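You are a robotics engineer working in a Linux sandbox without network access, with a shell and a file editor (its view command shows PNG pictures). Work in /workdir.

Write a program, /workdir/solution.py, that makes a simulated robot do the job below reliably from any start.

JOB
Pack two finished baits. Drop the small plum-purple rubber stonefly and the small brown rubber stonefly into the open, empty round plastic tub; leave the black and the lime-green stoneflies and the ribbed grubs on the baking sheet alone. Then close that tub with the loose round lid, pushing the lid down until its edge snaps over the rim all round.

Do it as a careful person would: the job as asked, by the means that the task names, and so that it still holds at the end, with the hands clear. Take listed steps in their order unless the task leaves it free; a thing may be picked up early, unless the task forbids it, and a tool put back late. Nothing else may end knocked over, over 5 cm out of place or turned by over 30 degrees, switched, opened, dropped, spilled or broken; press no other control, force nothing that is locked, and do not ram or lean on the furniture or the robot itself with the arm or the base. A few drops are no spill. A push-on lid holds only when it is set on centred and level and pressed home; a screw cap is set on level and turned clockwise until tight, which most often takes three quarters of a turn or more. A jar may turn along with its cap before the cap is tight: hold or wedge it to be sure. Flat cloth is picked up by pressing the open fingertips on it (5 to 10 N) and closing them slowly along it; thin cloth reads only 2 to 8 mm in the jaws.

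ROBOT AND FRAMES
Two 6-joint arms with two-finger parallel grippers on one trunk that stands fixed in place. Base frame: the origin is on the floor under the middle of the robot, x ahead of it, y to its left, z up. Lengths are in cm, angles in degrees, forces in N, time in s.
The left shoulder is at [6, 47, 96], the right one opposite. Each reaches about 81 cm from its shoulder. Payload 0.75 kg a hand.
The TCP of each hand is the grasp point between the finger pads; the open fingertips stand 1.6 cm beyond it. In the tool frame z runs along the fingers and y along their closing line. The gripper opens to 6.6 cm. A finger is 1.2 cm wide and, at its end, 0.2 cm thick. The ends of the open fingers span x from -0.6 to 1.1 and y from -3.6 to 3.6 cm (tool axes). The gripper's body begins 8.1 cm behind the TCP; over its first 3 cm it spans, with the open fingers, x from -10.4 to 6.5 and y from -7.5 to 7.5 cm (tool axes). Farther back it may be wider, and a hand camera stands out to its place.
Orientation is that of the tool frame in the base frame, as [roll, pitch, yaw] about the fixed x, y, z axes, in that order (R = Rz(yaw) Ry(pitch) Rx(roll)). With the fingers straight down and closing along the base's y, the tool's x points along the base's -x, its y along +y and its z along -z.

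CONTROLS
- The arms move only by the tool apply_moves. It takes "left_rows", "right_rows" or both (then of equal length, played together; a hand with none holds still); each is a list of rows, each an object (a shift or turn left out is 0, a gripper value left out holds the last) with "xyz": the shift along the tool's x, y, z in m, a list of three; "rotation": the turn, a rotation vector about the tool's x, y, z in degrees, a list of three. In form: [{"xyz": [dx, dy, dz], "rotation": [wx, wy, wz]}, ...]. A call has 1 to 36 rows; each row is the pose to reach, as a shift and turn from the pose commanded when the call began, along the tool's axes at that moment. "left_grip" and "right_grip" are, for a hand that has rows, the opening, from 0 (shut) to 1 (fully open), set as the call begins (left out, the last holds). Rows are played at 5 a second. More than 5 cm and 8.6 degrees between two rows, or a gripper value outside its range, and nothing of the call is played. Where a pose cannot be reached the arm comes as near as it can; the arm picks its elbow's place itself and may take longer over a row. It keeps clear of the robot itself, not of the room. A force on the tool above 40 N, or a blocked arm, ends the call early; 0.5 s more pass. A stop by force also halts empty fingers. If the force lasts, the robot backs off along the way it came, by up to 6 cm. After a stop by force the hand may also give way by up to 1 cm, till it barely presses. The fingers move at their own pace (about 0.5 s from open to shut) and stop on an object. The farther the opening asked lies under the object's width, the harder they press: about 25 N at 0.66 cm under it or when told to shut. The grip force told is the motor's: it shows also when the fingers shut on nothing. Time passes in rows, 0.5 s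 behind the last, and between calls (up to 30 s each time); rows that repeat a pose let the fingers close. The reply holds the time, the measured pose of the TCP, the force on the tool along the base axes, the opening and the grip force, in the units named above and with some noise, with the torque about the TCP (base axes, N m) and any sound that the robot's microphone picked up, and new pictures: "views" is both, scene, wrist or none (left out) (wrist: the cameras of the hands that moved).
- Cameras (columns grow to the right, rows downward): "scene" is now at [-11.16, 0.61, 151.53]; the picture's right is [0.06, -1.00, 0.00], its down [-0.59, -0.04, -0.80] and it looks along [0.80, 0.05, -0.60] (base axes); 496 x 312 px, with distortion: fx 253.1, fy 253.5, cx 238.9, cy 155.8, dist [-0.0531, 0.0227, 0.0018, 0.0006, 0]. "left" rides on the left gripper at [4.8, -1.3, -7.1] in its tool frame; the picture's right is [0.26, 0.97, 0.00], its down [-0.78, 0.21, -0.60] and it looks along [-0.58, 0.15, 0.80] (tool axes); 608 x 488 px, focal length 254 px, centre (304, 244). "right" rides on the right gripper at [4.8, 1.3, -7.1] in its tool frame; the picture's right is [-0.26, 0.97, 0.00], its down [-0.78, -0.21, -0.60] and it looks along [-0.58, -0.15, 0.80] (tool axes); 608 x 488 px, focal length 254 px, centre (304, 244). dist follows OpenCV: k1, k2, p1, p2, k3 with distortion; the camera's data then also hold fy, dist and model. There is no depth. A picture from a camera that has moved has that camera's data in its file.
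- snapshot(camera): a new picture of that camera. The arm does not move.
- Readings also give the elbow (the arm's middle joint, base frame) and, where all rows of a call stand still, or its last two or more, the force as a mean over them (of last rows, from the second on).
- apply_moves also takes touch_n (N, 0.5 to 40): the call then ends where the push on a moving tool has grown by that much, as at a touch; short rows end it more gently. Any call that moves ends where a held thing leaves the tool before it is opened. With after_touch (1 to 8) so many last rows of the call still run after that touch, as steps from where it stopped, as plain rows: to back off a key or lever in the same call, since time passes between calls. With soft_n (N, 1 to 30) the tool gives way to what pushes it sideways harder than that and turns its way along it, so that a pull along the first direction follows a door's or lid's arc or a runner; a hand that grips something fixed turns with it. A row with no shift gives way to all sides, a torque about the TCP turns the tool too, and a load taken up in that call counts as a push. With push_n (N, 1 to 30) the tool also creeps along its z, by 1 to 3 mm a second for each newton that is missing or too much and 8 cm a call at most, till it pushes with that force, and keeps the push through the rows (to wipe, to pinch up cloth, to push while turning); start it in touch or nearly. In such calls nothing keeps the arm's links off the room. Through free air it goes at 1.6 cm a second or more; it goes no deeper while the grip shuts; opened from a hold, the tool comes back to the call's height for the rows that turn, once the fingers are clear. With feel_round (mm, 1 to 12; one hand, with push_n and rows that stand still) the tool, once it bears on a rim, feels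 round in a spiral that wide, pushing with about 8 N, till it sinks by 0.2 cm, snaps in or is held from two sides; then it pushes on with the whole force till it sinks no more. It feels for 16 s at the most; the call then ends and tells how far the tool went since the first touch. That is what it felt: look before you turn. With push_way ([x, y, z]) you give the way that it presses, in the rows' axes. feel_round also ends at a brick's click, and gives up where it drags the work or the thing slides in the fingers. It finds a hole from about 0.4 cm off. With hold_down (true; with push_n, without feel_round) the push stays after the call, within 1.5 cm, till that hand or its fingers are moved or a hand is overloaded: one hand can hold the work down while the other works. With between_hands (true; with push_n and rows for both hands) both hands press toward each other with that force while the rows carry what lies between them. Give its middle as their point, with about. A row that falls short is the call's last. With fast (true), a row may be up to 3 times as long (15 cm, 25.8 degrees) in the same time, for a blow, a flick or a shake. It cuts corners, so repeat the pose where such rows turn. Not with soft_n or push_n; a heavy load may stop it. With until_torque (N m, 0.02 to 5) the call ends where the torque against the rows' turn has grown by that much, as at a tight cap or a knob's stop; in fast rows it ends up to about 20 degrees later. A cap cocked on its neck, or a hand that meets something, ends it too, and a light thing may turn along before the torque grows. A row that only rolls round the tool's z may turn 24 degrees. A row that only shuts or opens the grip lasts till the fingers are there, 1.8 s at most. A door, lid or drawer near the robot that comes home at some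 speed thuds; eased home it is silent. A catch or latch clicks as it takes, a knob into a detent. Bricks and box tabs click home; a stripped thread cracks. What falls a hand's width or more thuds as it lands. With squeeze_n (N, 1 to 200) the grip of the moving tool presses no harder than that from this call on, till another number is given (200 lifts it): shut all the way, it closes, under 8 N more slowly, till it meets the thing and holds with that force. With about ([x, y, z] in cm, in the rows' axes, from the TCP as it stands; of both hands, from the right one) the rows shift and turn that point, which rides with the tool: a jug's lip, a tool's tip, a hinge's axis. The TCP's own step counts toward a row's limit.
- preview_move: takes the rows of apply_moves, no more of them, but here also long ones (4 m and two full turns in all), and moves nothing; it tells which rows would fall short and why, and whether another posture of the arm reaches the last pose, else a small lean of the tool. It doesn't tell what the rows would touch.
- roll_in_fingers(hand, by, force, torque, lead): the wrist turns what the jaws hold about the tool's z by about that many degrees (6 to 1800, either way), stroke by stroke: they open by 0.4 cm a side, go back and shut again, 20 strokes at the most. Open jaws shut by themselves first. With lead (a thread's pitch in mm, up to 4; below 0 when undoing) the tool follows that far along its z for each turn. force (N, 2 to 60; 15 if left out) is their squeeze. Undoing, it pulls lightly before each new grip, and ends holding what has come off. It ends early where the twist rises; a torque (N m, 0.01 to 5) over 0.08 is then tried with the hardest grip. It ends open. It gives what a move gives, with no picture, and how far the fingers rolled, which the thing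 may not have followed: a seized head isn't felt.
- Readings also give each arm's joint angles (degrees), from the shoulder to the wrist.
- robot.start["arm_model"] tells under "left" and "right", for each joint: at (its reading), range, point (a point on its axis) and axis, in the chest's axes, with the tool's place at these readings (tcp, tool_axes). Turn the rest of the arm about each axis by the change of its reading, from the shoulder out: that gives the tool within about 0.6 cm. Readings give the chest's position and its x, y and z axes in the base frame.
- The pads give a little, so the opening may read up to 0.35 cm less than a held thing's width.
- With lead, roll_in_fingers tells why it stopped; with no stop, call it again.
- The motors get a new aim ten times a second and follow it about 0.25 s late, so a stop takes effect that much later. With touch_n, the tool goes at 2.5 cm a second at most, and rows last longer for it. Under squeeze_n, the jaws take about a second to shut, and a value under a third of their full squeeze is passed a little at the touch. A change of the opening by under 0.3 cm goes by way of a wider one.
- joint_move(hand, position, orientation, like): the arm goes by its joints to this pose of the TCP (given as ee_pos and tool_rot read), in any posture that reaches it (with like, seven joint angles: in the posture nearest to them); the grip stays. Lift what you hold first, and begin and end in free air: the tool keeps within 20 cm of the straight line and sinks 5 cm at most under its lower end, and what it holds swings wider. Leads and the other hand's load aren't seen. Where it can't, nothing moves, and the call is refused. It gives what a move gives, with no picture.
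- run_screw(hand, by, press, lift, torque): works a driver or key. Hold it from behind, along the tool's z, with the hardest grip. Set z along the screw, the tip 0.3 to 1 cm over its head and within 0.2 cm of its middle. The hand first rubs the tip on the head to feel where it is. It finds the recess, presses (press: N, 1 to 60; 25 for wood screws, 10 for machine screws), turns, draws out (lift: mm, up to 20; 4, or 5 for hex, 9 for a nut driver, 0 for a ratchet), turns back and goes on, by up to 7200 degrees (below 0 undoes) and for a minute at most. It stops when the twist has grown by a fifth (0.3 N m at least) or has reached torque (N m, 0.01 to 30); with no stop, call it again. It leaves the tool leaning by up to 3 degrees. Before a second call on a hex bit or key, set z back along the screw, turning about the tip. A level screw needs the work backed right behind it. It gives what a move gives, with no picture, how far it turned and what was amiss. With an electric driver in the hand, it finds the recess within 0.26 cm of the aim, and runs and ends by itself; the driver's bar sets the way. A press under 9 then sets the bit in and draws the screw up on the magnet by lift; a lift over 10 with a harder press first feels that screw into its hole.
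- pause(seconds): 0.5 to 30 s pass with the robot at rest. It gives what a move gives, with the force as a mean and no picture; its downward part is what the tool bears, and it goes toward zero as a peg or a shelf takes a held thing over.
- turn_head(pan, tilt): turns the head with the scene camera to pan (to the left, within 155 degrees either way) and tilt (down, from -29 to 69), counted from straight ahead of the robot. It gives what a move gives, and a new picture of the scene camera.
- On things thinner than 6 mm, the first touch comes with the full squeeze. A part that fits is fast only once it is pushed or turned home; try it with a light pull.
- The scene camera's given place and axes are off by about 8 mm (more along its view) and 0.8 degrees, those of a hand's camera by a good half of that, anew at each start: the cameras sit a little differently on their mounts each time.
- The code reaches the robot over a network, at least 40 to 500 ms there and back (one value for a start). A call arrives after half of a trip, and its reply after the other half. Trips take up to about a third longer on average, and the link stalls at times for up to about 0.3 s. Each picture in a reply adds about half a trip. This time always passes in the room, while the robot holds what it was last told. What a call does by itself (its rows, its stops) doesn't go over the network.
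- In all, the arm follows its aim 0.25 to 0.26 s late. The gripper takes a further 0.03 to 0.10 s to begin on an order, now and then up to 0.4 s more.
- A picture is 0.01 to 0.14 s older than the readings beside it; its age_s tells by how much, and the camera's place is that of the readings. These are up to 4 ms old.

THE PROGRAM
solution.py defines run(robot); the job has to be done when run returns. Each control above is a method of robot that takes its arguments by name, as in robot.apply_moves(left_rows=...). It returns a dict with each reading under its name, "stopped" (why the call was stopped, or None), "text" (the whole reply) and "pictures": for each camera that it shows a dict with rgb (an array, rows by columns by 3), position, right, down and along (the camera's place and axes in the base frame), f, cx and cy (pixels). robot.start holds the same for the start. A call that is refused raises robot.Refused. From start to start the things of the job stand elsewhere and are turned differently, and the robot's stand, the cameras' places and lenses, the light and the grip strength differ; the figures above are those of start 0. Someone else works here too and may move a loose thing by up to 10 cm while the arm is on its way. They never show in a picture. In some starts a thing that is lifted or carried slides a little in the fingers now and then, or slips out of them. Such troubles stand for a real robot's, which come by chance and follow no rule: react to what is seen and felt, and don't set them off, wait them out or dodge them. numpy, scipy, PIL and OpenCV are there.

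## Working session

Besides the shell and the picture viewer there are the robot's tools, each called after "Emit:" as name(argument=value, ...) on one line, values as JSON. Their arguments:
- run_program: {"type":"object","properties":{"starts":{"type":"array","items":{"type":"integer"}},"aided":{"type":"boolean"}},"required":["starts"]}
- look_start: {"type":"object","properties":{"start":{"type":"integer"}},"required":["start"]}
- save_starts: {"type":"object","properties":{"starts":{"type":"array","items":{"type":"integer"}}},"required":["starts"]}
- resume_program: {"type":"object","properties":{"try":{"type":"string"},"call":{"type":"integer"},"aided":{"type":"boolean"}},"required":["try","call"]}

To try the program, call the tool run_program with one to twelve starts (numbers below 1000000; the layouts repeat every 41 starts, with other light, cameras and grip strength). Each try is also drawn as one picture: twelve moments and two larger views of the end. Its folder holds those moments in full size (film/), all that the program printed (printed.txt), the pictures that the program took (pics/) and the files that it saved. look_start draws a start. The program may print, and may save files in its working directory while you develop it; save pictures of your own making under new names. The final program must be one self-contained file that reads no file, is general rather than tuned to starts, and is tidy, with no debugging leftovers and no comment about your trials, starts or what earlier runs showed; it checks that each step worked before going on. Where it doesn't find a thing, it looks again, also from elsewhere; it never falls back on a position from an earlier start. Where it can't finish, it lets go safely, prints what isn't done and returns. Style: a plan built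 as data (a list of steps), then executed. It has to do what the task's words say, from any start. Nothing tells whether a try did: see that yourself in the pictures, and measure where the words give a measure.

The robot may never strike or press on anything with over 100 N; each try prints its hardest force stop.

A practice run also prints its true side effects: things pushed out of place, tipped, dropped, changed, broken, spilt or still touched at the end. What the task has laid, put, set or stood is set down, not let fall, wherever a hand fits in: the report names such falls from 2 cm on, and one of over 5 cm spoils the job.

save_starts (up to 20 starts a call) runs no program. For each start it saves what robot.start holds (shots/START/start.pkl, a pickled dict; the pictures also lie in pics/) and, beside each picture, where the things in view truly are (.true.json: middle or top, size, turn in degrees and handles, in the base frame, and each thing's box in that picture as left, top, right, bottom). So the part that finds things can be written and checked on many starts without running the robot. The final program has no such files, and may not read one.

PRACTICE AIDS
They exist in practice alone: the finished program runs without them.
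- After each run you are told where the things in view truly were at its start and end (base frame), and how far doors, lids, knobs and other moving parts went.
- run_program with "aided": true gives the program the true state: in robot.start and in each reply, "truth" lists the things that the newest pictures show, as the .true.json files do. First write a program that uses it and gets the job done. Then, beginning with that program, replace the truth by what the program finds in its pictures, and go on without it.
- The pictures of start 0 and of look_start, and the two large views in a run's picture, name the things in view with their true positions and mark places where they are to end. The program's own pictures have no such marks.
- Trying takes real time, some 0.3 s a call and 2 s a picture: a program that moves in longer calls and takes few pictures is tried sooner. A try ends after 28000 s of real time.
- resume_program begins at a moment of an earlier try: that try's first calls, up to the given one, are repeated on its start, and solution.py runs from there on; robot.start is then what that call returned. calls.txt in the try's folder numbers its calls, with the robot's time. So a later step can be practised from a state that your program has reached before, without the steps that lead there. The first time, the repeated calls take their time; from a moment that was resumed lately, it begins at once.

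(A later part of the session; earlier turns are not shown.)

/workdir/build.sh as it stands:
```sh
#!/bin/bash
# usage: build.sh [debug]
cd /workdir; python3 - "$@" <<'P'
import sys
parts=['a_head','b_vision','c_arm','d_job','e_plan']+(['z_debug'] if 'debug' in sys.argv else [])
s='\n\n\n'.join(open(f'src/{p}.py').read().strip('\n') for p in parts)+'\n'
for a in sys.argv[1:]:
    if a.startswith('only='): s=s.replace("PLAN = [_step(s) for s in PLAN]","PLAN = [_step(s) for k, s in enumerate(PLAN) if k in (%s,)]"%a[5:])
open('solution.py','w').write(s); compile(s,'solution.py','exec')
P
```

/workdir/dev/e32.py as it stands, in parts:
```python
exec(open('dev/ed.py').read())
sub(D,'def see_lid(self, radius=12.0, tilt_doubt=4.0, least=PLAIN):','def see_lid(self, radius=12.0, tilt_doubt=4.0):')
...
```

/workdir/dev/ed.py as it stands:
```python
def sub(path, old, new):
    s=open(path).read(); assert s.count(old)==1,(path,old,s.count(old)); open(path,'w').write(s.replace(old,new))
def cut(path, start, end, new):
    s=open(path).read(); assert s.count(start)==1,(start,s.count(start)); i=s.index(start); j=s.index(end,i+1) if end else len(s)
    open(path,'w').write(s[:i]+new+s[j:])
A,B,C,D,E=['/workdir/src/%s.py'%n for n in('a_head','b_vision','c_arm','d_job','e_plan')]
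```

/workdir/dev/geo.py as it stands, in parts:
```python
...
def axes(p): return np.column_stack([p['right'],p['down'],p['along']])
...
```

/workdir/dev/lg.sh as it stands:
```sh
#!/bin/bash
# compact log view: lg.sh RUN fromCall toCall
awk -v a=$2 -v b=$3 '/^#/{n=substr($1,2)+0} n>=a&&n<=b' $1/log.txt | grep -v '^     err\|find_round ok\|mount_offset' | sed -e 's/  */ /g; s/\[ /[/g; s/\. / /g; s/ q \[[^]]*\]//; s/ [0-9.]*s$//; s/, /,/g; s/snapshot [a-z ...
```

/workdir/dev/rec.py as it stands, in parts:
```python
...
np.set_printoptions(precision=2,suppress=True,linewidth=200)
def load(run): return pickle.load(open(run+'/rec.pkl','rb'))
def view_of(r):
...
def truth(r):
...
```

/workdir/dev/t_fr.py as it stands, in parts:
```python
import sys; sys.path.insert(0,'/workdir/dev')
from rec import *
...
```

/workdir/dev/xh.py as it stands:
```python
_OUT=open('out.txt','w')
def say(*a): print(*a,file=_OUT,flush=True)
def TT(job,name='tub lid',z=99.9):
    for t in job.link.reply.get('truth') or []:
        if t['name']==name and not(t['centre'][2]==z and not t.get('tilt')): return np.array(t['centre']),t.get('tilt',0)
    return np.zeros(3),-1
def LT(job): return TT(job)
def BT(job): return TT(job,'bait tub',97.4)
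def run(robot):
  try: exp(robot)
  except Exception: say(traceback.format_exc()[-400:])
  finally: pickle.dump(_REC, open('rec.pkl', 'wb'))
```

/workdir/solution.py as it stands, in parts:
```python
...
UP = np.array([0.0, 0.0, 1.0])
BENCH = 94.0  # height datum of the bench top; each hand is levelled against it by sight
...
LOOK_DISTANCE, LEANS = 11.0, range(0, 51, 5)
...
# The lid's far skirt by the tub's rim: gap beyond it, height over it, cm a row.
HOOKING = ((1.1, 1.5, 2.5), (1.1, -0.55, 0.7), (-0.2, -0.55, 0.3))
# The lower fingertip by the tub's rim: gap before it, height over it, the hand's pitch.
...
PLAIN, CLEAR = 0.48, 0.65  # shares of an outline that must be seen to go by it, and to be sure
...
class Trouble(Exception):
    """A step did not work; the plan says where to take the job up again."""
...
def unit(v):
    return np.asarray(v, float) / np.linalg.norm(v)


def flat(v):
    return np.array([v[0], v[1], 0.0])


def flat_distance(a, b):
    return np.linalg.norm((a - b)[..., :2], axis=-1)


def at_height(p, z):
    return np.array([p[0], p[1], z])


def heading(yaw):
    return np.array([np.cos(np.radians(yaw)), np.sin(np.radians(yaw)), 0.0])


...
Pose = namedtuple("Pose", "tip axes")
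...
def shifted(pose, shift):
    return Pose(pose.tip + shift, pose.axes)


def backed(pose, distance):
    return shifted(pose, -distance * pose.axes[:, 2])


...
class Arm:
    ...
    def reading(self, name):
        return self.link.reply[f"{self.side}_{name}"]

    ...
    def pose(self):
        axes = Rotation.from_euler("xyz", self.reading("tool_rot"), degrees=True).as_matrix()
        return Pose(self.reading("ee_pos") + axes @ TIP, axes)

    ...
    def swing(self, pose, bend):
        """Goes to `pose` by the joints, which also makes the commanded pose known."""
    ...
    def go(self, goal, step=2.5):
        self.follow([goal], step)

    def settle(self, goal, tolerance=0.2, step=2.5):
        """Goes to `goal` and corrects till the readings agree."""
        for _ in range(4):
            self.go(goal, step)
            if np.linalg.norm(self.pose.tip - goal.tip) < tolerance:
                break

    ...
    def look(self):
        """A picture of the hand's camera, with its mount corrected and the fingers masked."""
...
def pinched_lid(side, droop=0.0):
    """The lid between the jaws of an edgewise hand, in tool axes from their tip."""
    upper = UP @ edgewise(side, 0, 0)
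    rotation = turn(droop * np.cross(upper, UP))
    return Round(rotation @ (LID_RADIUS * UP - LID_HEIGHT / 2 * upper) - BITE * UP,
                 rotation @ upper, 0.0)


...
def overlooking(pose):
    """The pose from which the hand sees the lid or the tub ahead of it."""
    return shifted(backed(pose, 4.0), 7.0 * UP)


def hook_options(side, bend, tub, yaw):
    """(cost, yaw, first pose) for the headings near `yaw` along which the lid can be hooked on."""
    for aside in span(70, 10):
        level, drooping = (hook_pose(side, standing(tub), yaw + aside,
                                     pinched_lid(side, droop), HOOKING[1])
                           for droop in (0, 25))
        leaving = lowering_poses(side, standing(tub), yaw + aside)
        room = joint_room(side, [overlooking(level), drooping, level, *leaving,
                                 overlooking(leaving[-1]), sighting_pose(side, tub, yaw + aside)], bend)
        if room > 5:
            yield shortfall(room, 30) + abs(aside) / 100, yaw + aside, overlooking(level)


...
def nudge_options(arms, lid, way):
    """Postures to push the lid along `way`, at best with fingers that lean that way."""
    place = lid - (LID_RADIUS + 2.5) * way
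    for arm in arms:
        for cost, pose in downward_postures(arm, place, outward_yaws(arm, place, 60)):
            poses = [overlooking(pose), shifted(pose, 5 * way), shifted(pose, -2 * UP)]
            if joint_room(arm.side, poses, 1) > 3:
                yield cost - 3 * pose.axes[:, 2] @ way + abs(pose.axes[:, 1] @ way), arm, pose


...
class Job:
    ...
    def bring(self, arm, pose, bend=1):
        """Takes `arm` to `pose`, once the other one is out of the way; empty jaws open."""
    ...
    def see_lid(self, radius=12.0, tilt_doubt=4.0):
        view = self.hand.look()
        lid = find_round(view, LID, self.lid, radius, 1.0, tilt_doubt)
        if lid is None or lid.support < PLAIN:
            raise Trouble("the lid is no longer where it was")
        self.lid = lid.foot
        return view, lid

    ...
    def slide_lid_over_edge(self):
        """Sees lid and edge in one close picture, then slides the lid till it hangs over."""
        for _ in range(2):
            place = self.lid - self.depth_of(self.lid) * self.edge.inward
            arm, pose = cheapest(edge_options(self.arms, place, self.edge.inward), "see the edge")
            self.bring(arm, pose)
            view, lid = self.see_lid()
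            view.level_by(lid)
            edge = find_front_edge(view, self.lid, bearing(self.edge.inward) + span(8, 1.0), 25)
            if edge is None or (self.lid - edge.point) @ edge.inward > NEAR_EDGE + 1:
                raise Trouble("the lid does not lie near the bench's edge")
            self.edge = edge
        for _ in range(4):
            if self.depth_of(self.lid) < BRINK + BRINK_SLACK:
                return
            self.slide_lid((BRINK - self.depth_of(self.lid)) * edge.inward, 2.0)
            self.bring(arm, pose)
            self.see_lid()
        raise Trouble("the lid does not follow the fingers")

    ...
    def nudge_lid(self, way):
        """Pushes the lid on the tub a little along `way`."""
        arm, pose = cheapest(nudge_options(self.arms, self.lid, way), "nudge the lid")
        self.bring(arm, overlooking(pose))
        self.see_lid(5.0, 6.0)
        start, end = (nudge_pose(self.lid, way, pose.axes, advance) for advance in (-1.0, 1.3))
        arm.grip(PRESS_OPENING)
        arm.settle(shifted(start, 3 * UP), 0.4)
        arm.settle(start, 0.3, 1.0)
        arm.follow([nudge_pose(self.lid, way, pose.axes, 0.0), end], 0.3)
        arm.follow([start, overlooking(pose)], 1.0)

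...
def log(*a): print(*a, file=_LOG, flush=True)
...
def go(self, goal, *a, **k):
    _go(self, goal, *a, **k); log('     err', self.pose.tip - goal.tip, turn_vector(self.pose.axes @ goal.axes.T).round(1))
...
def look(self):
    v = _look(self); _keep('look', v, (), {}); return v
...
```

Emit:
run_program(starts=[90,99,100,101,102,103,104,105], aided=true)

```text
start 90: the program ran to its end; ended at 169 s after 80 calls; force stops 0; side effects: none; picture: runs/063_start90/film.png
truly, at the start (base frame, cm): plum stonefly middle [52.8, 20.7, 94.3], turned 42.0 degrees; bait tub middle [50.9, 1.5, 97.0], turned -153.0 degrees; brown stonefly middle [39.9, 12.0, 94.3], turned -160.0 degrees; tub lid middle [52.0, -15.0, 94.6], turned -90.0 degrees
truly, at the end (base frame, cm): bait tub middle [50.6, 1.5, 97.0], turned -153.0 degrees; tool drawer middle [53.6, -42.4, 83.5], slid to 0.0 (shut 0.0, open 30.0)
truly, parts that move: tool drawer slides from 0 (shut) to 300 (open) mm: 0 at the start, 0 to 0 on the way, 0 at the end; hook drawer slides from 0 (shut) to 300 (open) mm: 0 at the start, 0 to 0 on the way, 0 at the end
done

start 99: the program ran to its end; ended at 151 s after 77 calls; force stops 0; side effects: none; picture: runs/063_start99/film.png
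truly, at the start (base frame, cm): plum stonefly middle [47.4, 19.6, 94.3], turned 132.0 degrees; bait tub middle [42.8, 7.9, 97.0], turned -92.0 degrees; brown stonefly middle [26.5, 19.9, 94.3], turned -98.0 degrees; tool drawer middle [43.6, -37.4, 83.5], slid to 0.0 (shut 0.0, open 30.0); jug cap middle [61.9, 12.0, 101.2], turned -90.0 degrees; tub lid middle [62.9, 9.7, 99.9], turned -90.0 degrees; hook drawer middle [43.6, 5.4, 83.5], slid to 0.0 (shut 0.0, open 30.0); tub lid middle [42.0, -10.0, 94.6], turned -90.0 degrees; plastisol puck middle [62.9, 9.7, 96.7], turned -90.0 degrees; bait tub middle [62.9, 9.7, 97.4], turned -90.0 degrees
truly, at the end (base frame, cm): plum stonefly middle [47.4, 19.6, 94.3], turned 132.0 degrees; bait tub middle [41.8, 8.2, 97.0], turned -93.0 degrees; brown stonefly middle [26.5, 19.9, 94.3], turned -98.0 degrees; tool drawer middle [43.6, -37.4, 83.5], slid to 0.0 (shut 0.0, open 30.0); tub lid middle [41.8, 8.2, 99.6], turned -72.0 degrees
truly, parts that move: tool drawer slides from 0 (shut) to 300 (open) mm: 0 at the start, 0 to 0 on the way, 0 at the end; hook drawer slides from 0 (shut) to 300 (open) mm: 0 at the start, 0 to 0 on the way, 0 at the end
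done

start 100: the program ran to its end; ended at 179 s after 77 calls; force stops 0; side effects: none; picture: runs/063_start100/film.png
truly, at the start (base frame, cm): plum stonefly middle [40.5, 6.9, 94.3], turned 12.0 degrees; bait tub middle [38.0, -2.4, 97.0], turned 41.0 degrees; brown stonefly middle [52.7, 14.8, 94.3], turned 41.0 degrees; tool drawer middle [48.6, -47.4, 83.5], slid to 0.0 (shut 0.0, open 30.0); tub lid middle [47.0, -20.0, 94.6], turned -90.0 degrees
truly, at the end (base frame, cm): plum stonefly middle [40.5, 6.9, 94.3], turned 12.0 degrees; bait tub middle [37.7, -2.3, 97.0], turned 40.0 degrees; brown stonefly middle [52.7, 14.8, 94.3], turned 41.0 degrees; tool drawer middle [48.6, -47.4, 83.5], slid to 0.0 (shut 0.0, open 30.0)
truly, parts that move: tool drawer slides from 0 (shut) to 300 (open) mm: 0 at the start, 0 to 0 on the way, 0 at the end; hook drawer slides from 0 (shut) to 300 (open) mm: 0 at the start, 0 to 0 on the way, 0 at the end
done

start 101: the program ran to its end; ended at 163 s after 79 calls; force stops 0; side effects: none; picture: runs/063_start101/film.png
truly, at the start (base frame, cm): plum stonefly middle [34.1, 22.5, 94.3], turned -41.0 degrees; bait tub middle [41.4, 11.6, 97.0], turned 83.0 degrees; brown stonefly middle [44.3, 31.7, 94.3], turned -67.0 degrees; tool drawer middle [43.6, -32.4, 83.5], slid to 0.0 (shut 0.0, open 30.0); jug cap middle [61.9, 17.0, 101.2], turned -90.0 degrees; tub lid middle [62.9, 14.7, 99.9], turned -90.0 degrees; hook drawer middle [43.6, 10.4, 83.5], slid to 0.0 (shut 0.0, open 30.0); plastisol puck middle [62.9, 14.7, 96.7], turned -90.0 degrees; bait tub middle [62.9, 14.7, 97.4], turned -90.0 degrees; chartreuse bottle cap middle [56.0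, -82.0, 108.0], turned -90.0 degrees; tub lid middle [42.0, -5.0, 94.6], turned -90.0 degrees
truly, at the end (base frame, cm): plum stonefly middle [34.1, 22.5, 94.3], turned -41.0 degrees; bait tub middle [40.4, 11.9, 97.0], turned 85.0 degrees; brown stonefly middle [44.3, 31.7, 94.3], turned -67.0 degrees; tool drawer middle [43.6, -32.4, 83.5], slid to 0.0 (shut 0.0, open 30.0); tub lid middle [40.4, 11.9, 99.6], turned -74.0 degrees; chartreuse bottle cap middle [56.0, -82.0, 108.0], turned -90.0 degrees
truly, parts that move: tool drawer slides from 0 (shut) to 300 (open) mm: 0 at the start, 0 to 0 on the way, 0 at the end; hook drawer slides from 0 (shut) to 300 (open) mm: 0 at the start, 0 to 0 on the way, 0 at the end
done

start 102: the program ran to its end; ended at 146 s after 75 calls; force stops 0; side effects: none; picture: runs/063_start102/film.png
truly, at the start (base frame, cm): plum stonefly middle [41.6, 20.9, 94.3], turned 64.0 degrees; bait tub middle [30.8, 10.0, 97.0], turned 91.0 degrees; brown stonefly middle [41.6, 28.6, 94.3], turned 90.0 degrees; jug cap middle [61.9, 17.0, 101.2], turned -90.0 degrees; tool drawer middle [43.6, -32.4, 83.5], slid to 0.0 (shut 0.0, open 30.0); tub lid middle [62.9, 14.7, 99.9], turned -90.0 degrees; plastisol puck middle [62.9, 14.7, 96.7], turned -90.0 degrees; bait tub middle [62.9, 14.7, 97.4], turned -90.0 degrees; hook drawer middle [43.6, 10.4, 83.5], slid to 0.0 (shut 0.0, open 30.0); tub lid middle [42.0, -5.0, 94.6], turned -90.0 degrees
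truly, at the end (base frame, cm): plum stonefly middle [41.6, 20.9, 94.3], turned 64.0 degrees; bait tub middle [29.7, 10.3, 97.0], turned 98.0 degrees; tool drawer middle [43.6, -32.4, 83.5], slid to 0.0 (shut 0.0, open 30.0); tub lid middle [29.4, 10.3, 99.6], turned -81.0 degrees; chartreuse bottle cap middle [56.0, -82.0, 108.0], turned -90.0 degrees
truly, parts that move: tool drawer slides from 0 (shut) to 300 (open) mm: 0 at the start, 0 to 0 on the way, 0 at the end; hook drawer slides from 0 (shut) to 300 (open) mm: 0 at the start, 0 to 0 on the way, 0 at the end
done

start 103: the program ran to its end; ended at 155 s after 77 calls; force stops 0; side effects: none; picture: runs/063_start103/film.png
truly, at the start (base frame, cm): plum stonefly middle [44.9, -5.1, 94.3], turned -151.0 degrees; bait tub middle [36.3, -4.5, 97.0], turned -179.0 degrees; brown stonefly middle [32.0, 8.8, 94.3], turned 146.0 degrees; tub lid middle [42.0, -25.0, 94.6], turned -90.0 degrees; hook drawer middle [43.6, -9.6, 83.5], slid to 0.0 (shut 0.0, open 30.0); jug cap middle [61.9, -3.0, 101.2], turned -90.0 degrees; tub lid middle [62.9, -5.3, 99.9], turned -90.0 degrees
truly, at the end (base frame, cm): bait tub middle [35.6, -3.4, 97.0], turned 177.0 degrees; brown stonefly middle [32.0, 8.8, 94.3], turned 146.0 degrees; tool drawer middle [43.6, -52.4, 83.5], slid to 0.0 (shut 0.0, open 30.0); olive grub middle [66.6, -32.1, 94.9], turned -88.0 degrees
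truly, parts that move: hook drawer slides from 0 (shut) to 300 (open) mm: 0 at the start, 0 to 0 on the way, 0 at the end; tool drawer slides from 0 (shut) to 300 (open) mm: 0 at the start, 0 to 0 on the way, 0 at the end
done

start 104: the program ran to its end; ended at 481 s after 193 calls; force stops 0; side effects: tub was pushed out of place; picture: runs/063_start104/film.png
truly, at the start (base frame, cm): plum stonefly middle [49.3, 17.0, 94.3], turned -63.0 degrees; bait tub middle [32.9, 13.9, 97.0], turned -152.0 degrees; brown stonefly middle [35.6, 38.8, 94.3], turned -107.0 degrees; tub lid middle [42.0, 0.0, 94.6], turned -90.0 degrees; jug cap middle [61.9, 22.0, 101.2], turned -90.0 degrees; hook drawer middle [43.6, 15.4, 83.5], slid to 0.0 (shut 0.0, open 30.0); tub lid middle [62.9, 19.7, 99.9], turned -90.0 degrees; tool drawer middle [43.6, -27.4, 83.5], slid to 0.0 (shut 0.0, open 30.0); plastisol puck middle [62.9, 19.7, 96.7], turned -90.0 degrees; bait tub middle [62.9, 19.7, 97.4], turned -90.0 degrees; spare measuring cup middle [42.0, -85.4, 99.8], turned 10.0 degrees
truly, at the end (base frame, cm): plum stonefly middle [49.3, 17.0, 94.3], turned -63.0 degrees; bait tub middle [32.5, 7.5, 97.0], turned -153.0 degrees; brown stonefly middle [35.6, 38.8, 94.3], turned -107.0 degrees; tub lid middle [33.8, 12.4, 99.4], turned -47.0 degrees; tool drawer middle [43.6, -27.4, 83.5], slid to 0.0 (shut 0.0, open 30.0); chartreuse colorant bottle middle [56.0, -77.0, 100.3], turned -90.0 degrees; spare measuring cup middle [42.0, -85.4, 99.8], turned 10.0 degrees; jug cap middle [61.9, 22.0, 101.2], turned -90.0 degrees
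truly, parts that move: hook drawer slides from 0 (shut) to 300 (open) mm: 0 at the start, 0 to 0 on the way, 0 at the end; tool drawer slides from 0 (shut) to 300 (open) mm: 0 at the start, 0 to 0 on the way, 0 at the end
press the lid home: the lid did not snap
level the lid: the lid does not lie on the tub
press the lid home: the lid is no longer where it was
look at the lid: the lid does not lie on the tub
find the things: the tub, the lid or the bench's edge is not to be seen
find the things: the tub, the lid or the bench's edge is not to be seen
find the things: the tub, the lid or the bench's edge is not to be seen
find the things: the tub, the lid or the bench's edge is not to be seen
find the things: the tub, the lid or the bench's edge is not to be seen
not done: find the things, slide the lid near the edge, slide the lid over the edge, pinch the lid, hook the lid on the tub, let the lid down, look at the lid, level the lid, press the lid home, leave the tub in its place

start 105: the program ran to its end; ended at 159 s after 81 calls; force stops 0; side effects: none; picture: runs/063_start105/film.png
truly, at the start (base frame, cm): plum stonefly middle [33.6, 5.7, 94.3], turned 91.0 degrees; bait tub middle [40.6, -8.8, 97.0], turned 113.0 degrees; brown stonefly middle [37.4, 14.9, 94.3], turned 108.0 degrees; tub lid middle [42.0, -25.0, 94.6], turned -90.0 degrees; hook drawer middle [43.6, -9.6, 83.5], slid to 0.0 (shut 0.0, open 30.0); jug cap middle [61.9, -3.0, 101.2], turned -90.0 degrees; tub lid middle [62.9, -5.3, 99.9], turned -90.0 degrees; plastisol puck middle [62.9, -5.3, 96.7], turned -90.0 degrees; bait tub middle [62.9, -5.3, 97.4], turned -90.0 degrees; amber grub middle [65.3, -23.8, 94.9]
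truly, at the end (base frame, cm): plum stonefly middle [33.6, 5.7, 94.3], turned 91.0 degrees; bait tub middle [39.8, -8.7, 97.0], turned 116.0 degrees; brown stonefly middle [37.4, 14.9, 94.3], turned 108.0 degrees; tool drawer middle [43.6, -52.4, 83.5], slid to 0.0 (shut 0.0, open 30.0); tub lid middle [39.8, -8.7, 99.6], turned -82.0 degrees
truly, parts that move: hook drawer slides from 0 (shut) to 300 (open) mm: 0 at the start, 0 to 0 on the way, 0 at the end; tool drawer slides from 0 (shut) to 300 (open) mm: 0 at the start, 0 to 0 on the way, 0 at the end
done
```

```bash
cd /workdir; python3 dev/sum.py runs/063*
```

```text
063_start100 t179 op0.75 0.1,0.3,2.7/0 m0.2 [-0.1 -0.4] stray [0. 0.6] P SNAP done
063_start101 t163 op0.66 0.0,0.1,2.7/0 m0.9 [0.5 -1.1] stray [-0.8 0.6] SNAP P done
063_start102 t146 op0.56 -0.3,-0.1,2.7/0 m1.0 [-0.9 0.2] stray [-0.7 0.3] P SNAP done
063_start103 t155 op0.77 0.2,0.3,2.7/0 m0.6 [-0.8 -0.1] stray [-0.2 0.8] P SNAP done
063_start104 t426 op0.73 0.2,0.2,3.0/5 m2.2 [2.7 3.7] stray [-0.5 0.5] 0.2,0.6,3.0/6 m2.6 [1.6 3.5] stray [-1.3 -0.9] 0.2,0.6,3.0/6 m4.3 [1.1 5.3] stray [-2.4 -3. ] P P P <press the lid : the lid did not snap> 0.2,0.6,3.0/6 m3.8 [1.4 5.2] stray [-2.6 -2.5] <level the lid: the lid does not lie on the tub> <press the lid : the lid is no longer where it was> <look at the li: the lid does not lie on the tub> <find the thing: the tub, the lid or the bench's edge is not to be seen> <find the thing: the tub, the lid or the bench's edge is not to be seen> <find the thing: the tub, the lid or the bench's edge is not to be seen> <find the thing: the tub, the lid or the bench's edge is not to be seen> <find the thing: the tub, the lid or the bench's edge is not to be seen> not done: find the things, slide the lid
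063_start105 t159 op0.73 0.0,0.0,2.7/0 m0.7 [-0.5 -0.4] stray [-0.5 0.4] SNAP P done
063_start90 t168 op0.76 0.2,-0.3,2.7/0 m0.2 [-0.4 0.5] stray [0. -0.3] P SNAP done
063_start99 t151 op0.74 0.0,0.0,2.7/0 m0.9 [-0.5 -0.4] stray [-0.6 0.5] SNAP P done
```

```bash
cd /workdir; W=150 dev/lg.sh runs/063_start104 62 112 | sed 's/pl\[[^]]*\] y[-0-9]* //; s/br\[[^]]*\] y[-0-9]* //' | grep -v "^ fit.*sup 0.[0-4]"; grep -n "^#7[0-9] \|^#8[0-2] " runs/063_start104/log.txt | grep -o "#[0-9]*\| q .*" | paste - - | head -14
```

```text
#62 l r2 left 0.54 tip [34.69 16.64 103.46] op 3.57
#63 l r10 tip [33.04 15.99 101.75] op 3.57
#64 l r6 tip [32.2 16.19 101.08] op 3.57
#65 l r6 tip [31.38 16.46 101.1 ] op 3.57
#66 l r6 tip [30.53 16.45 100.96] op 3.57
#67 l r8 tip [28.67 16.66 100.69] op 3.57
#68 l r8 tip [26.42 17.12 110.95] op 3.57
== look at the lid
#69 l r9 tip [24.75 17.45 107.62] op 3.57
#70 l r2 left 1.0 tip [24.72 17.48 107.51] op 6.53
#71 l r6 tip [24.75 17.47 101.81] op 6.53
#72 S tub[35.2,13.5,97.0] t0 lid[35.4,13.7,100.0] t5
#73 l r6 tip [24.98 17.64 107.68] op 6.53
 fit [35.96 16.05 97.24] axis [5.7 2.2] sup 0.83
 fit [35.94 16.05 97.25] axis [5.8 2.2] sup 0.81
 fit [35.92 16.05 97.25] axis [5.8 2.2] sup 0.81
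 SLOPE [2.7 3.7] stray [-0.5 0.5]
== level the lid
#74 l r2 tip [24.99 17.51 110.62] op 6.53
#75 l jm tip [40.64 23.66 111.53] op 6.53
#76 l r5 tip [40.87 23.83 108.04] op 6.53
#77 S tub[35.2,13.5,97.0] t0 lid[35.4,13.7,100.0] t5
 fit [34.38 12.99 100.61] axis [6.2 8.7] sup 0.53
 fit [34.38 13.07 100.67] axis [6.1 8.5] sup 0.53
#78 l r2 left 0.06 tip [40.82 23.87 108.06] op 0.46
#79 l r7 tip [38.65 19.27 102.65] op 0.46
#80 l r7 tip [38.83 19 99.62] op 0.46
#81 l r13 tip [37.28 17.25 100.15] op 0.46
#82 l r16 tip [40.77 23.78 108.24] op 0.46
#83 l r2 tip [40.86 23.79 111.34] op 0.46
#84 l jm tip [24.84 17.07 111.22] op 0.46
#85 l r5 tip [24.83 17.39 107.65] op 0.46
#86 l r2 left 1.0 tip [24.83 17.34 107.56] op 6.59
#87 l r6 tip [24.85 17.65 101.71] op 6.59
#88 S tub[33.8,11.4,97.0] t0 lid[34.0,12.0,100.0] t6
#89 l r6 tip [24.8 17.48 107.71] op 6.59
 fit [35.27 14.66 96.76] axis [4.4 1.9] sup 0.75
 fit [35.16 14.64 96.81] axis [4.7 1.9] sup 0.76
 fit [35.11 14.63 96.82] axis [4.8 2 ] sup 0.73
 SLOPE [1.6 3.5] stray [-1.3 -0.9]
#90 l r2 tip [24.78 17.46 110.65] op 6.59
#91 l jm tip [38.54 23.14 111.53] op 6.59
#92 l r5 tip [38.71 23.13 107.62] op 6.59
#93 S tub[33.8,11.4,97.0] t0 lid[34.0,12.0,100.0] t6
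 fit [32.93 11.32 100.77] axis [5.1 10.2] sup 0.62
 fit [32.93 11.3 100.75] axis [5.1 10.2] sup 0.61
 fit [32.93 11.44 100.85] axis [4.9 9.8] sup 0.62
#94 l r2 left 0.06 tip [38.71 23.19 107.54] op 0.5
#95 l r7 tip [36.07 18.07 102.91] op 0.5
#96 l r7 tip [35.82 17.96 99.79] op 0.5
#97 l r11 tip [35.05 15.97 100.1 ] op 0.5
#98 l r16 tip [38.66 23.21 107.69] op 0.5
#99 l r2 tip [38.75 23.18 111.39] op 0.5
#100 l jm tip [24.82 17.08 111.2 ] op 0.5
#101 l r5 tip [24.84 17.55 107.69] op 0.5
#102 l r2 left 1.0 tip [24.83 17.52 107.52] op 6.6
#103 l r6 tip [24.85 17.53 101.67] op 6.6
#104 S tub[33.2,9.6,97.0] t0 lid[33.4,10.2,100.0] t6
#105 l r6 tip [24.84 17.56 107.51] op 6.6
 fit [34.08 12.58 97.18] axis [4.2 3.8] sup 0.70
 fit [34.06 13.47 97.12] axis [4.7 -2 ] sup 0.54
 SLOPE [1.1 5.3] stray [-2.4 -3 ]
== press the lid home
#106 l r2 tip [24.85 17.55 110.56] op 6.6
#107 l jm tip [33.33 13.28 111.41] op 6.6
#108 l r5 tip [33.58 13.31 108.05] op 6.6
#109 S tub[33.2,9.6,97.0] t0 lid[33.4,10.2,100.0] t6
 fit [32.08 9.97 99.6 ] axis [5.3 8 ] sup 0.65
#110 l r5 tip [31.34 10.8 110.53] op 6.6
#111 S tub[33.2,9.6,97.0] t0 lid[33.4,10.2,100.0] t6
 fit [32.03 9.9 99.3 ] axis [6 7.7] sup 0.96
#112 l r2 left 0.06 tip [31.32 10.78 110.57] op 0.37
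#70	 q [ -93.  -15.  127. -107.  -76.  -19.]
#71	 q [ -92.   -9.  134. -104.  -73.  -32.]
#72	#73
 q [ -92.  -15.  127. -107.  -76.  -18.]	#74
 q [ -92.  -17.  123. -109.  -78.  -12.]	#75
 q [ -27.   10.   65.  166. -100. -116.]	#76
 q [-27.   8.  75. -14.  92.  67.]	#77
#78	 q [-27.   8.  75. -14.  92.  67.]
#79	 q [-34.   8.  84. -13.  81.  62.]
#80	 q [-34.   9.  89. -13.  75.  63.]
#81	 q [-38.   8.  89. -13.  75.  59.]
#82	 q [-27.   7.  74. -14.  92.  66.]
```

```bash
cd /workdir; cat > dev/e33.py <<'P'
exec(open('dev/ed.py').read())
sub(D,'''        self.bring(arm, overlooking(pose))
        self.see_lid(5.0, 6.0)
''','''        for _ in range(2):
            self.bring(arm, backed(Pose(self.lid + UP, pose.axes), LOOK_DISTANCE))
            _, lid = self.see_lid(5.0, 6.0)
        if lid.support < CLEAR:
            raise Trouble("the lid is not seen well enough to nudge it")
''')
sub(D,'''        arm.settle(shifted(start, 3 * UP), 0.4)
        arm.settle(start, 0.3, 1.0)''','''        arm.go(shifted(start, 5 * UP))
        arm.settle(shifted(start, 3 * UP), 0.3)
        arm.settle(start, 0.3, 1.0)''')
sub(D,'''            poses = [overlooking(pose), shifted(pose, 5 * way), shifted(pose, -2 * UP)]
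''','''            poses = [backed(Pose(lid + UP, pose.axes), LOOK_DISTANCE), overlooking(pose),
                     shifted(pose, 5 * way), shifted(pose, -2 * UP)]
''')
P
python3 dev/e33.py; cat > dev/x21.py <<'P'
def exp(robot):
    job=Job(robot); job.hand=arm=max(job.arms,key=lambda a:a.pose.axes[2,2])
    for a in job.arms: a.parked=a is not arm
    arm.bend=1 if arm.reading("joint angles")[5]>0 else -1
    arm.swing(arm.pose,arm.bend); arm.look(); L,T=LT(job)[0],BT(job)[0]; job.lid=L-0.6*UP; job.tub=at_height(T,BENCH)
    def note(tag):
        job.hand.look(); l,t=LT(job),BT(job); say(tag,'rel',(l[0]-t[0]).round(1),'tilt',l[1],t[1],'tub moved %.1f'%flat_distance(t[0],T),job.hand.side,job.hand.pose.axes[:,2]); return l[0]-t[0]
    for k in range(3):
        rel=note('before')
        if rel[2]<2.85: break
        job.nudge_lid(-unit(flat(rel)))
    note('end')
P
./build.sh debug; cat dev/xh.py dev/x21.py >> solution.py
```

```text
(no output)
```

Emit:
resume_program(try="063_start104", call=73, aided=true)

```text
start 104: the program ran to its end; ended at 180 s after 4 calls; force stops 0; side effects: none; picture: runs/064_start104/film.png
truly, at the start (base frame, cm): plum stonefly middle [49.3, 17.0, 94.3], turned -63.0 degrees; bait tub middle [32.9, 13.9, 97.0], turned -152.0 degrees; brown stonefly middle [35.6, 38.8, 94.3], turned -107.0 degrees; tub lid middle [42.0, 0.0, 94.6], turned -90.0 degrees; jug cap middle [61.9, 22.0, 101.2], turned -90.0 degrees; hook drawer middle [43.6, 15.4, 83.5], slid to 0.0 (shut 0.0, open 30.0); tub lid middle [62.9, 19.7, 99.9], turned -90.0 degrees; tool drawer middle [43.6, -27.4, 83.5], slid to 0.0 (shut 0.0, open 30.0); plastisol puck middle [62.9, 19.7, 96.7], turned -90.0 degrees; bait tub middle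 [62.9, 19.7, 97.4], turned -90.0 degrees; spare measuring cup middle [42.0, -85.4, 99.8], turned 10.0 degrees
truly, at the end (base frame, cm): plum stonefly middle [49.3, 17.0, 94.3], turned -63.0 degrees; bait tub middle [32.3, 15.1, 97.0], turned -155.0 degrees; brown stonefly middle [35.6, 38.8, 94.3], turned -107.0 degrees; tub lid middle [39.9, 13.4, 97.8], turned -78.0 degrees; hook drawer middle [43.6, 15.4, 83.5], slid to 0.0 (shut 0.0, open 30.0); jug cap middle [61.9, 22.0, 101.2], turned -90.0 degrees; chartreuse bottle cap middle [56.0, -77.0, 108.0], turned -90.0 degrees; tub lid middle [62.9, 19.7, 99.9], turned -90.0 degrees; tool drawer middle [43.6, -27.4, 83.5], slid to 0.0 (shut 0.0, open 30.0); plastisol puck middle [62.9, 19.7, 96.7], turned -90.0 degrees; bait tub middle [62.9, 19.7, 97.4], turned -90.0 degrees; chartreuse colorant bottle middle [56.0, -77.0, 100.3], turned -90.0 degrees; spare measuring cup middle [42.0, -85.4, 99.8], turned 10.0 degrees
truly, parts that move: hook drawer slides from 0 (shut) to 300 (open) mm: 0 at the start, 0 to 0 on the way, 0 at the end; tool drawer slides from 0 (shut) to 300 (open) mm: 0 at the start, 0 to 0 on the way, 0 at the end
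```

Emit:
resume_program(try="063_start104", call=89, aided=true)

```text
start 104: the program ran to its end; ended at 220 s after 4 calls; force stops 0; side effects: none; picture: runs/065_start104/film.png
truly, at the start (base frame, cm): plum stonefly middle [49.3, 17.0, 94.3], turned -63.0 degrees; bait tub middle [32.9, 13.9, 97.0], turned -152.0 degrees; brown stonefly middle [35.6, 38.8, 94.3], turned -107.0 degrees; tub lid middle [42.0, 0.0, 94.6], turned -90.0 degrees; jug cap middle [61.9, 22.0, 101.2], turned -90.0 degrees; hook drawer middle [43.6, 15.4, 83.5], slid to 0.0 (shut 0.0, open 30.0); tub lid middle [62.9, 19.7, 99.9], turned -90.0 degrees; tool drawer middle [43.6, -27.4, 83.5], slid to 0.0 (shut 0.0, open 30.0); plastisol puck middle [62.9, 19.7, 96.7], turned -90.0 degrees; bait tub middle [62.9, 19.7, 97.4], turned -90.0 degrees; spare measuring cup middle [42.0, -85.4, 99.8], turned 10.0 degrees
truly, at the end (base frame, cm): plum stonefly middle [49.3, 17.0, 94.3], turned -63.0 degrees; bait tub middle [30.6, 13.3, 97.0], turned -161.0 degrees; brown stonefly middle [35.6, 38.8, 94.3], turned -107.0 degrees; tub lid middle [39.2, 12.0, 97.7], turned -67.0 degrees; hook drawer middle [43.6, 15.4, 83.5], slid to 0.0 (shut 0.0, open 30.0); jug cap middle [61.9, 22.0, 101.2], turned -90.0 degrees; chartreuse bottle cap middle [56.0, -77.0, 108.0], turned -90.0 degrees; tub lid middle [62.9, 19.7, 99.9], turned -90.0 degrees; tool drawer middle [43.6, -27.4, 83.5], slid to 0.0 (shut 0.0, open 30.0); plastisol puck middle [62.9, 19.7, 96.7], turned -90.0 degrees; bait tub middle [62.9, 19.7, 97.4], turned -90.0 degrees; chartreuse colorant bottle middle [56.0, -77.0, 100.3], turned -90.0 degrees; spare measuring cup middle [42.0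, -85.4, 99.8], turned 10.0 degrees
truly, parts that move: hook drawer slides from 0 (shut) to 300 (open) mm: 0 at the start, 0 to 0 on the way, 0 at the end; tool drawer slides from 0 (shut) to 300 (open) mm: 0 at the start, 0 to 0 on the way, 0 at the end
```

Emit:
resume_program(try="059_start90", call=122, aided=true)

```text
start 90: the program ran to its end; ended at 267 s after 19 calls; force stops 0; side effects: none; picture: runs/066_start90/film.png
truly, at the start (base frame, cm): plum stonefly middle [52.8, 20.7, 94.3], turned 42.0 degrees; bait tub middle [50.9, 1.5, 97.0], turned -153.0 degrees; brown stonefly middle [39.9, 12.0, 94.3], turned -160.0 degrees; tub lid middle [52.0, -15.0, 94.6], turned -90.0 degrees
truly, at the end (base frame, cm): plum stonefly middle [49.8, 2.5, 94.7], turned -51.0 degrees; bait tub middle [49.7, 2.5, 97.0], turned -156.0 degrees; brown stonefly middle [49.9, -0.5, 94.7], turned 159.0 degrees; tub lid middle [49.6, 2.6, 99.7], turned -94.0 degrees; jug cap middle [71.9, 7.0, 101.2], turned -90.0 degrees; tub lid middle [72.9, 4.7, 99.9], turned -90.0 degrees; plastisol puck middle [72.9, 4.7, 96.7], turned -90.0 degrees; bait tub middle [72.9, 4.7, 97.4], turned -90.0 degrees; amber grub middle [75.3, -13.8, 94.9]; hook drawer middle [53.6, 0.4, 83.5], slid to 0.0 (shut 0.0, open 30.0); olive grub middle [78.0, -14.6, 94.9], turned -88.0 degrees; baking sheet middle [82.0, -4.4, 95.2], turned -88.0 degrees; olive grub middle [80.0, -14.6, 94.9], turned -88.0 degrees; olive grub middle [76.6, -22.1, 94.9], turned -88.0 degrees; olive grub middle [82.0, -15.0, 94.9], turned -88.0 degrees; olive grub middle [78.5, -22.1, 94.9], turned -89.0 degrees
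truly, parts that move: tool drawer slides from 0 (shut) to 300 (open) mm: 0 at the start, 0 to 0 on the way, 0 at the end; hook drawer slides from 0 (shut) to 300 (open) mm: 0 at the start, 0 to 0 on the way, 0 at the end
```

```bash
cd /workdir; tail -n 9 runs/06[456]*/out.txt; grep -h "fit_round" runs/06[456]*/log.txt
```

```text
==> runs/064_start104/out.txt <==
before rel [ 7.6 -1.7  0.8] tilt 36 0 tub moved 0.0 left [ 0.92 -0.15 -0.36]
end rel [ 7.6 -1.7  0.8] tilt 36 0 tub moved 0.0 left [ 0.92 -0.15 -0.36]

==> runs/065_start104/out.txt <==
before rel [ 8.6 -1.3  0.7] tilt 34 0 tub moved 0.0 left [ 0.92 -0.15 -0.36]
end rel [ 8.6 -1.3  0.7] tilt 34 0 tub moved 0.0 left [ 0.92 -0.15 -0.36]

==> runs/066_start90/out.txt <==
before rel [ 0.5 -0.2  3. ] tilt 6 0 tub moved 0.0 right [ 0.91  0.2  -0.36]
before rel [-0.1  0.1  2.7] tilt 0 0 tub moved 1.4 right [ 0.4   0.58 -0.71]
end rel [-0.1  0.1  2.7] tilt 0 0 tub moved 1.4 right [ 0.4   0.58 -0.71]
    fit_round [50.92  0.48 98.66] axis [ 7.2 -2.1] sup 0.82 0.4s
    fit_round [50.95  0.49 98.7 ] axis [ 7.2 -2.2] sup 0.83 0.4s
```

```bash
cd /workdir; W=150 dev/lg.sh runs/063_start104 28 62 | sed 's/pl\[[^]]*\] y[-0-9]* //; s/br\[[^]]*\] y[-0-9]* //' | grep -v "^ fit.*sup 0.[0-2]"; grep COCK runs/063*/log.txt
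```

```text
#28 r jm tip [29.04 -4.3 97.24] op 2.62
#29 r r14 tip [29.44 -4.69 105.34] op 2.62
#30 r r2 right 1.0 tip [29.45 -4.71 105.44] op 6.58
#31 S tub[32.9,13.9,97.0] t0 lid[28.2,-4.3,94.6] t0
 fit [27.66 -4.18 94 ] axis [0.8 5.3] sup 0.77
== pinch the lid
#32 r r21 tip [29.91 -47.06 116.07] op 6.58
#33 l r1 tip [30.08 47.18 116.12] op 2.62
#34 l jm tip [20.99 -0.38 111.85] op 2.62
#35 l r7 tip [20.84 -0.25 102.81] op 2.62
#36 l r2 left 1.0 tip [20.79 -0.24 102.76] op 6.58
#37 S tub[32.9,13.9,97.0] t0 lid[28.2,-4.3,94.6] t0
 fit [29.85 -1.53 92.27] axis [2.1 -2.3] sup 0.63
 fit [27.75 -0.62 93.71] axis [7.1 -2.1] sup 0.44
 fit [29.89 -1.55 92.24] axis [2 -2.3] sup 0.63
 fit [29.98 -1.58 92.19] axis [1.8 -2.4] sup 0.64
#38 l r7 tip [24.09 1.62 94.44] op 6.58
#39 S tub[32.9,13.9,97.0] t0 lid[28.2,-4.3,94.6] t0
 fit [30.5 -1.72 92.76] axis [1.2 -2.2] sup 0.98
#40 l r10 tip [27.23 -0.06 94.6 ] op 6.58
#41 S tub[32.9,13.9,97.0] t0 lid[28.2,-4.3,94.6] t0
 fit [30.36 -1.92 92.88] axis [1.4 -2 ] sup 0.98
#42 l r2 left 0.0 tip [27.25 -0.22 94.77] op 0.91
#43 l r12 tip [33.25 -0.29 105.41] op 0.73
#44 S tub[33.0,13.9,97.0] t0 lid[34.3,-4.1,104.9] t18
 fit [35.95 -1.99 103.28] axis [14.6 -10.6] sup 0.76
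== hook the lid on the tub
#45 l r11 tip [26.35 15.33 111.76] op 0.73
#46 S tub[33.0,13.9,97.0] t0 lid[28.6,13.0,110.9] t31
 fit [28.59 14.38 108.71] axis [30.5 -11 ] sup 0.81
 fit [32.03 15.83 92.35] axis [3.9 -1.9] sup 0.71
#47 l r5 tip [26.09 16.79 110.05] op 0.73
#48 S tub[33.0,13.9,97.0] t0 lid[28.5,14.7,109.3] t31
 fit [28.45 16.19 106.99] axis [32.2 -5.5] sup 0.75
 fit [32.03 16.06 92.09] axis [4.1 -2.1] sup 0.84
#49 l r7 tip [31.08 16.03 104.11] op 0.66
#50 S tub[33.3,13.6,97.2] t4 lid[32.9,13.3,102.8] t31
 fit [33.39 15.58 100.78] axis [31.3 -6.6] sup 0.78
 fit [33.31 16.25 92.82] axis [6.3 -4.8] sup 0.52
#51 l r7 tip [33.24 15.52 103.79] op 0.66
#52 S tub[34.8,13.3,98.4] t25 lid[35.1,12.8,102.6] t31
 fit [35.58 15.19 100.54] axis [30.8 -8.5] sup 0.70
#53 l r7 tip [33.28 15.53 106.72] op 0.66
#54 l r7 tip [26.11 17.07 109.74] op 0.66
#55 S tub[35.8,13.1,97.0] t0 lid[28.0,15.1,108.4] t39
 fit [27.85 16.66 106.16] axis [38.4 -6.3] sup 0.74
 fit [34.83 15.31 91.83] axis [4.3 -2.3] sup 0.71
#56 l r7 tip [34.47 15.15 104.82] op 0.66
#57 S tub[35.8,13.1,97.0] t0 lid[36.3,12.4,103.7] t28
 fit [36.9 14.72 101.62] axis [29.5 -5.9] sup 0.73
 fit [35.95 15.52 92.6 ] axis [3.3 -1.4] sup 0.57
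#58 l r6 tip [35.24 15.41 103.41] op 0.66
#59 S tub[35.8,13.1,97.0] t0 lid[37.0,12.5,102.3] t27
 fit [37.72 14.95 100.28] axis [28.2 -5.3] sup 0.78
 fit [36.16 15.59 92.69] axis [3 -1.4] sup 0.47
#60 l r8 tip [34.73 16.55 103.44] op 0.66
#61 S tub[35.8,13.1,97.0] t0 lid[36.6,13.6,102.3] t27
 fit [37.25 16.07 100.35] axis [28.1 -5 ] sup 0.69
 fit [36.17 15.69 92.65] axis [3.1 -1.5] sup 0.50
== let the lid down
#62 l r2 left 0.54 tip [34.69 16.64 103.46] op 3.57
runs/063_start100/log.txt:COCK 52.78757221431795
runs/063_start101/log.txt:COCK -28.79350874177105
runs/063_start102/log.txt:COCK -50.889927847221486
runs/063_start103/log.txt:COCK 21.642230989146157
runs/063_start104/log.txt:COCK 95.04359170062821
runs/063_start105/log.txt:COCK -49.00901331589145
runs/063_start90/log.txt:COCK 1.4151129566279224
runs/063_start99/log.txt:COCK -3.4853835585051627
```

```bash
cd /workdir; cat > dev/t_hook.py <<'P'
import sys; sys.path.insert(0,'/workdir/dev')
from rec import *
import glob
for run in sorted(sum((glob.glob('runs/'+a+'*') for a in sys.argv[1:]),[])):
    if not os.path.exists(run+'/rec.pkl'): continue
    out=[]
    for r in load(run):
        if r['f']!='look' or r['step']!='hook the lid on the tub': continue
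        T=truth(r)
        if 'lid' not in T or 'tub' not in T: continue
        h=unit(flat(r['pose'][1][:,2])); t=np.radians(T['lid'].get('tilt',0)); c=np.array(T['lid']['centre'])-np.array(T['tub']['centre'])
        gap=c@h+5.4*np.cos(t)-0.6*np.sin(t)-5.1; z=c[2]-5.4*np.sin(t)-0.6*np.cos(t)-2.95
        if z<4.6: out.append('(%.1f %.1f s%.1f t%d%s)'%(gap,z,c@np.cross(UP,h),T['lid'].get('tilt',0),' T%d'%T['tub']['tilt'] if T['tub'].get('tilt') else ''))
    if out: print(run[5:].replace('_start','/'),*out[:8])
P
python3 dev/t_hook.py 057 058 059 063
```

```text
057/0 (0.6 0.7 s-0.4 t23) (0.9 -0.7 s0.0 t22) (-0.2 -0.6 s0.0 t21)
057/1 (0.3 0.8 s-0.4 t23) (0.8 -0.8 s-0.2 t22) (-0.0 -0.5 s-0.1 t21)
057/16 (0.9 0.9 s0.5 t24) (1.0 -0.9 s0.2 t22) (-0.0 -0.8 s0.0 t22)
057/26 (1.0 2.0 s-0.2 t21) (0.9 -0.3 s0.0 t22) (-0.2 -0.6 s-0.1 t22)
057/27 (0.6 1.6 s-0.1 t21) (1.0 -0.5 s0.0 t21) (-0.1 -0.6 s-0.0 t21)
057/29 (0.1 0.4 s-0.5 t26) (1.0 -0.6 s-0.2 t23) (0.1 -0.4 s-0.2 t22)
058/84 (0.0 0.6 s-1.1 t23) (0.7 -0.9 s-0.2 t22) (-0.0 -0.6 s-0.1 t21)
058/85 (-3.2 4.6 s-0.6 t39) (1.2 1.2 s1.0 t22) (-7.0 4.5 s-3.8 t36) (1.0 0.6 s1.0 t23) (1.2 -0.6 s0.2 t21) (-0.1 -0.7 s-0.0 t22)
058/86 (0.5 1.4 s-0.0 t22) (1.1 -0.5 s-0.0 t21) (-0.1 -0.5 s-0.2 t21)
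058/87 (-4.5 4.5 s2.5 t37) (1.3 1.9 s0.7 t21) (0.9 -0.4 s0.3 t21) (-0.2 -0.4 s0.0 t21)
058/88 (0.9 1.5 s0.3 t21) (0.9 -0.6 s0.4 t21) (-0.1 -0.7 s0.0 t22)
058/89 (0.5 1.0 s-0.1 t23) (1.1 -0.7 s-0.1 t21) (-0.1 -0.5 s-0.0 t21)
058/90 (0.4 1.3 s0.8 t21) (0.9 -0.6 s0.2 t21) (-0.1 -0.3 s0.1 t21)
058/92 (0.7 1.5 s0.2 t21) (1.0 -0.5 s-0.1 t21) (-0.2 -0.5 s0.1 t21)
058/93 (0.5 0.7 s0.2 t24) (1.1 -0.6 s0.1 t22) (-0.2 -0.6 s-0.1 t22)
058/94 (0.3 1.1 s-0.9 t23) (0.8 -0.6 s0.0 t22) (-0.0 -0.5 s0.1 t22)
058/95 (-4.5 4.6 s0.0 t39) (1.0 1.3 s0.5 t23) (1.0 -0.6 s0.1 t23) (-0.2 -0.8 s-0.0 t23)
058/96 (0.9 1.1 s-0.0 t22) (1.1 -0.8 s-0.2 t22) (-0.2 -0.8 s-0.1 t22)
059/85 (1.3 1.1 s0.9 t22) (1.1 -0.7 s-0.0 t22) (-0.1 -0.5 s0.0 t21)
059/90 (0.3 1.4 s0.9 t21) (1.0 -0.3 s0.1 t21) (-0.1 -0.1 s0.2 t19 T2)
059/91 (1.2 1.7 s0.0 t21) (1.0 -0.5 s-0.1 t21) (-0.1 -0.6 s0.0 t21)
059/92 (0.5 1.2 s0.1 t27) (0.8 -0.5 s0.1 t26) (-0.2 -0.7 s-0.0 t27)
059/97 (-3.7 4.5 s1.0 t38) (1.4 1.5 s0.7 t22) (1.0 -0.5 s0.2 t21) (-0.1 -0.6 s0.1 t21)
059/98 (-4.1 4.4 s-0.3 t44) (1.2 1.1 s0.9 t27) (1.1 -0.7 s0.1 t26) (-0.0 -0.5 s-0.0 t26)
063/100 (0.5 1.4 s-0.3 t22) (1.0 -0.6 s-0.1 t21) (0.7 -0.7 s0.5 t21)
063/101 (0.2 0.8 s-0.3 t27) (1.0 -0.7 s-0.1 t27) (0.8 -0.5 s-0.7 t26)
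063/102 (1.4 2.0 s0.2 t20) (1.1 -0.6 s-0.2 t21) (0.7 -0.6 s-0.7 t21)
063/103 (0.7 1.6 s-0.7 t22) (0.9 -0.7 s-0.4 t21) (0.9 -0.6 s0.2 t22)
063/104 (-1.1 -0.6 s-0.4 t31 T4) (-0.4 -2.0 s-0.4 t31 T25) (-9.3 4.6 s0.7 t39) (-0.0 0.7 s-0.6 t28) (0.7 -0.6 s-0.4 t27) (0.2 -0.6 s0.6 t27)
063/105 (0.6 1.5 s-0.3 t22) (0.8 -0.8 s-0.0 t22) (0.5 -0.7 s-0.7 t22)
063/90 (0.3 1.4 s0.9 t20) (1.0 -0.7 s0.0 t21) (1.0 -0.4 s0.0 t21)
063/99 (1.0 1.4 s0.0 t22) (1.0 -0.4 s-0.1 t21) (0.9 -0.6 s-0.1 t21)
```

```bash
cd /workdir; cat > dev/e34.py <<'P'
exec(open('dev/ed.py').read())
sub(A,'HOOKING = ((1.1, 1.5, 2.5), (1.1, -0.55, 0.7), (-0.2, -0.55, 0.3))','HOOKING = ((1.1, 3.5, 2.5), (1.1, 1.2, 1.0), (1.1, -0.6, 0.7), (-0.2, -0.65, 0.3))')
sub(D,'pinched_lid(side, droop), HOOKING[1])','pinched_lid(side, droop), HOOKING[2])')
P
python3 dev/e34.py; cat > dev/cock.py <<'P'
_hp = hook_pose; _R = np.random.default_rng(); _a = _R.choice([-1, 1]) * _R.uniform(60, 100); log('COCK', _a)
def hook_pose(side, tub, yaw, held, stage):
    p = _hp(side, tub, yaw, held, stage)
    if stage is HOOKING[3]: p = shifted(p, 0.6 * heading(yaw) + 1.15 * heading(yaw + _a) + 0.5 * UP)
    return p
P
./build.sh debug only=0,6,7,8,9,10,11,12,13,14; cat dev/cock.py >> solution.py
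```

```text
(no output)
```

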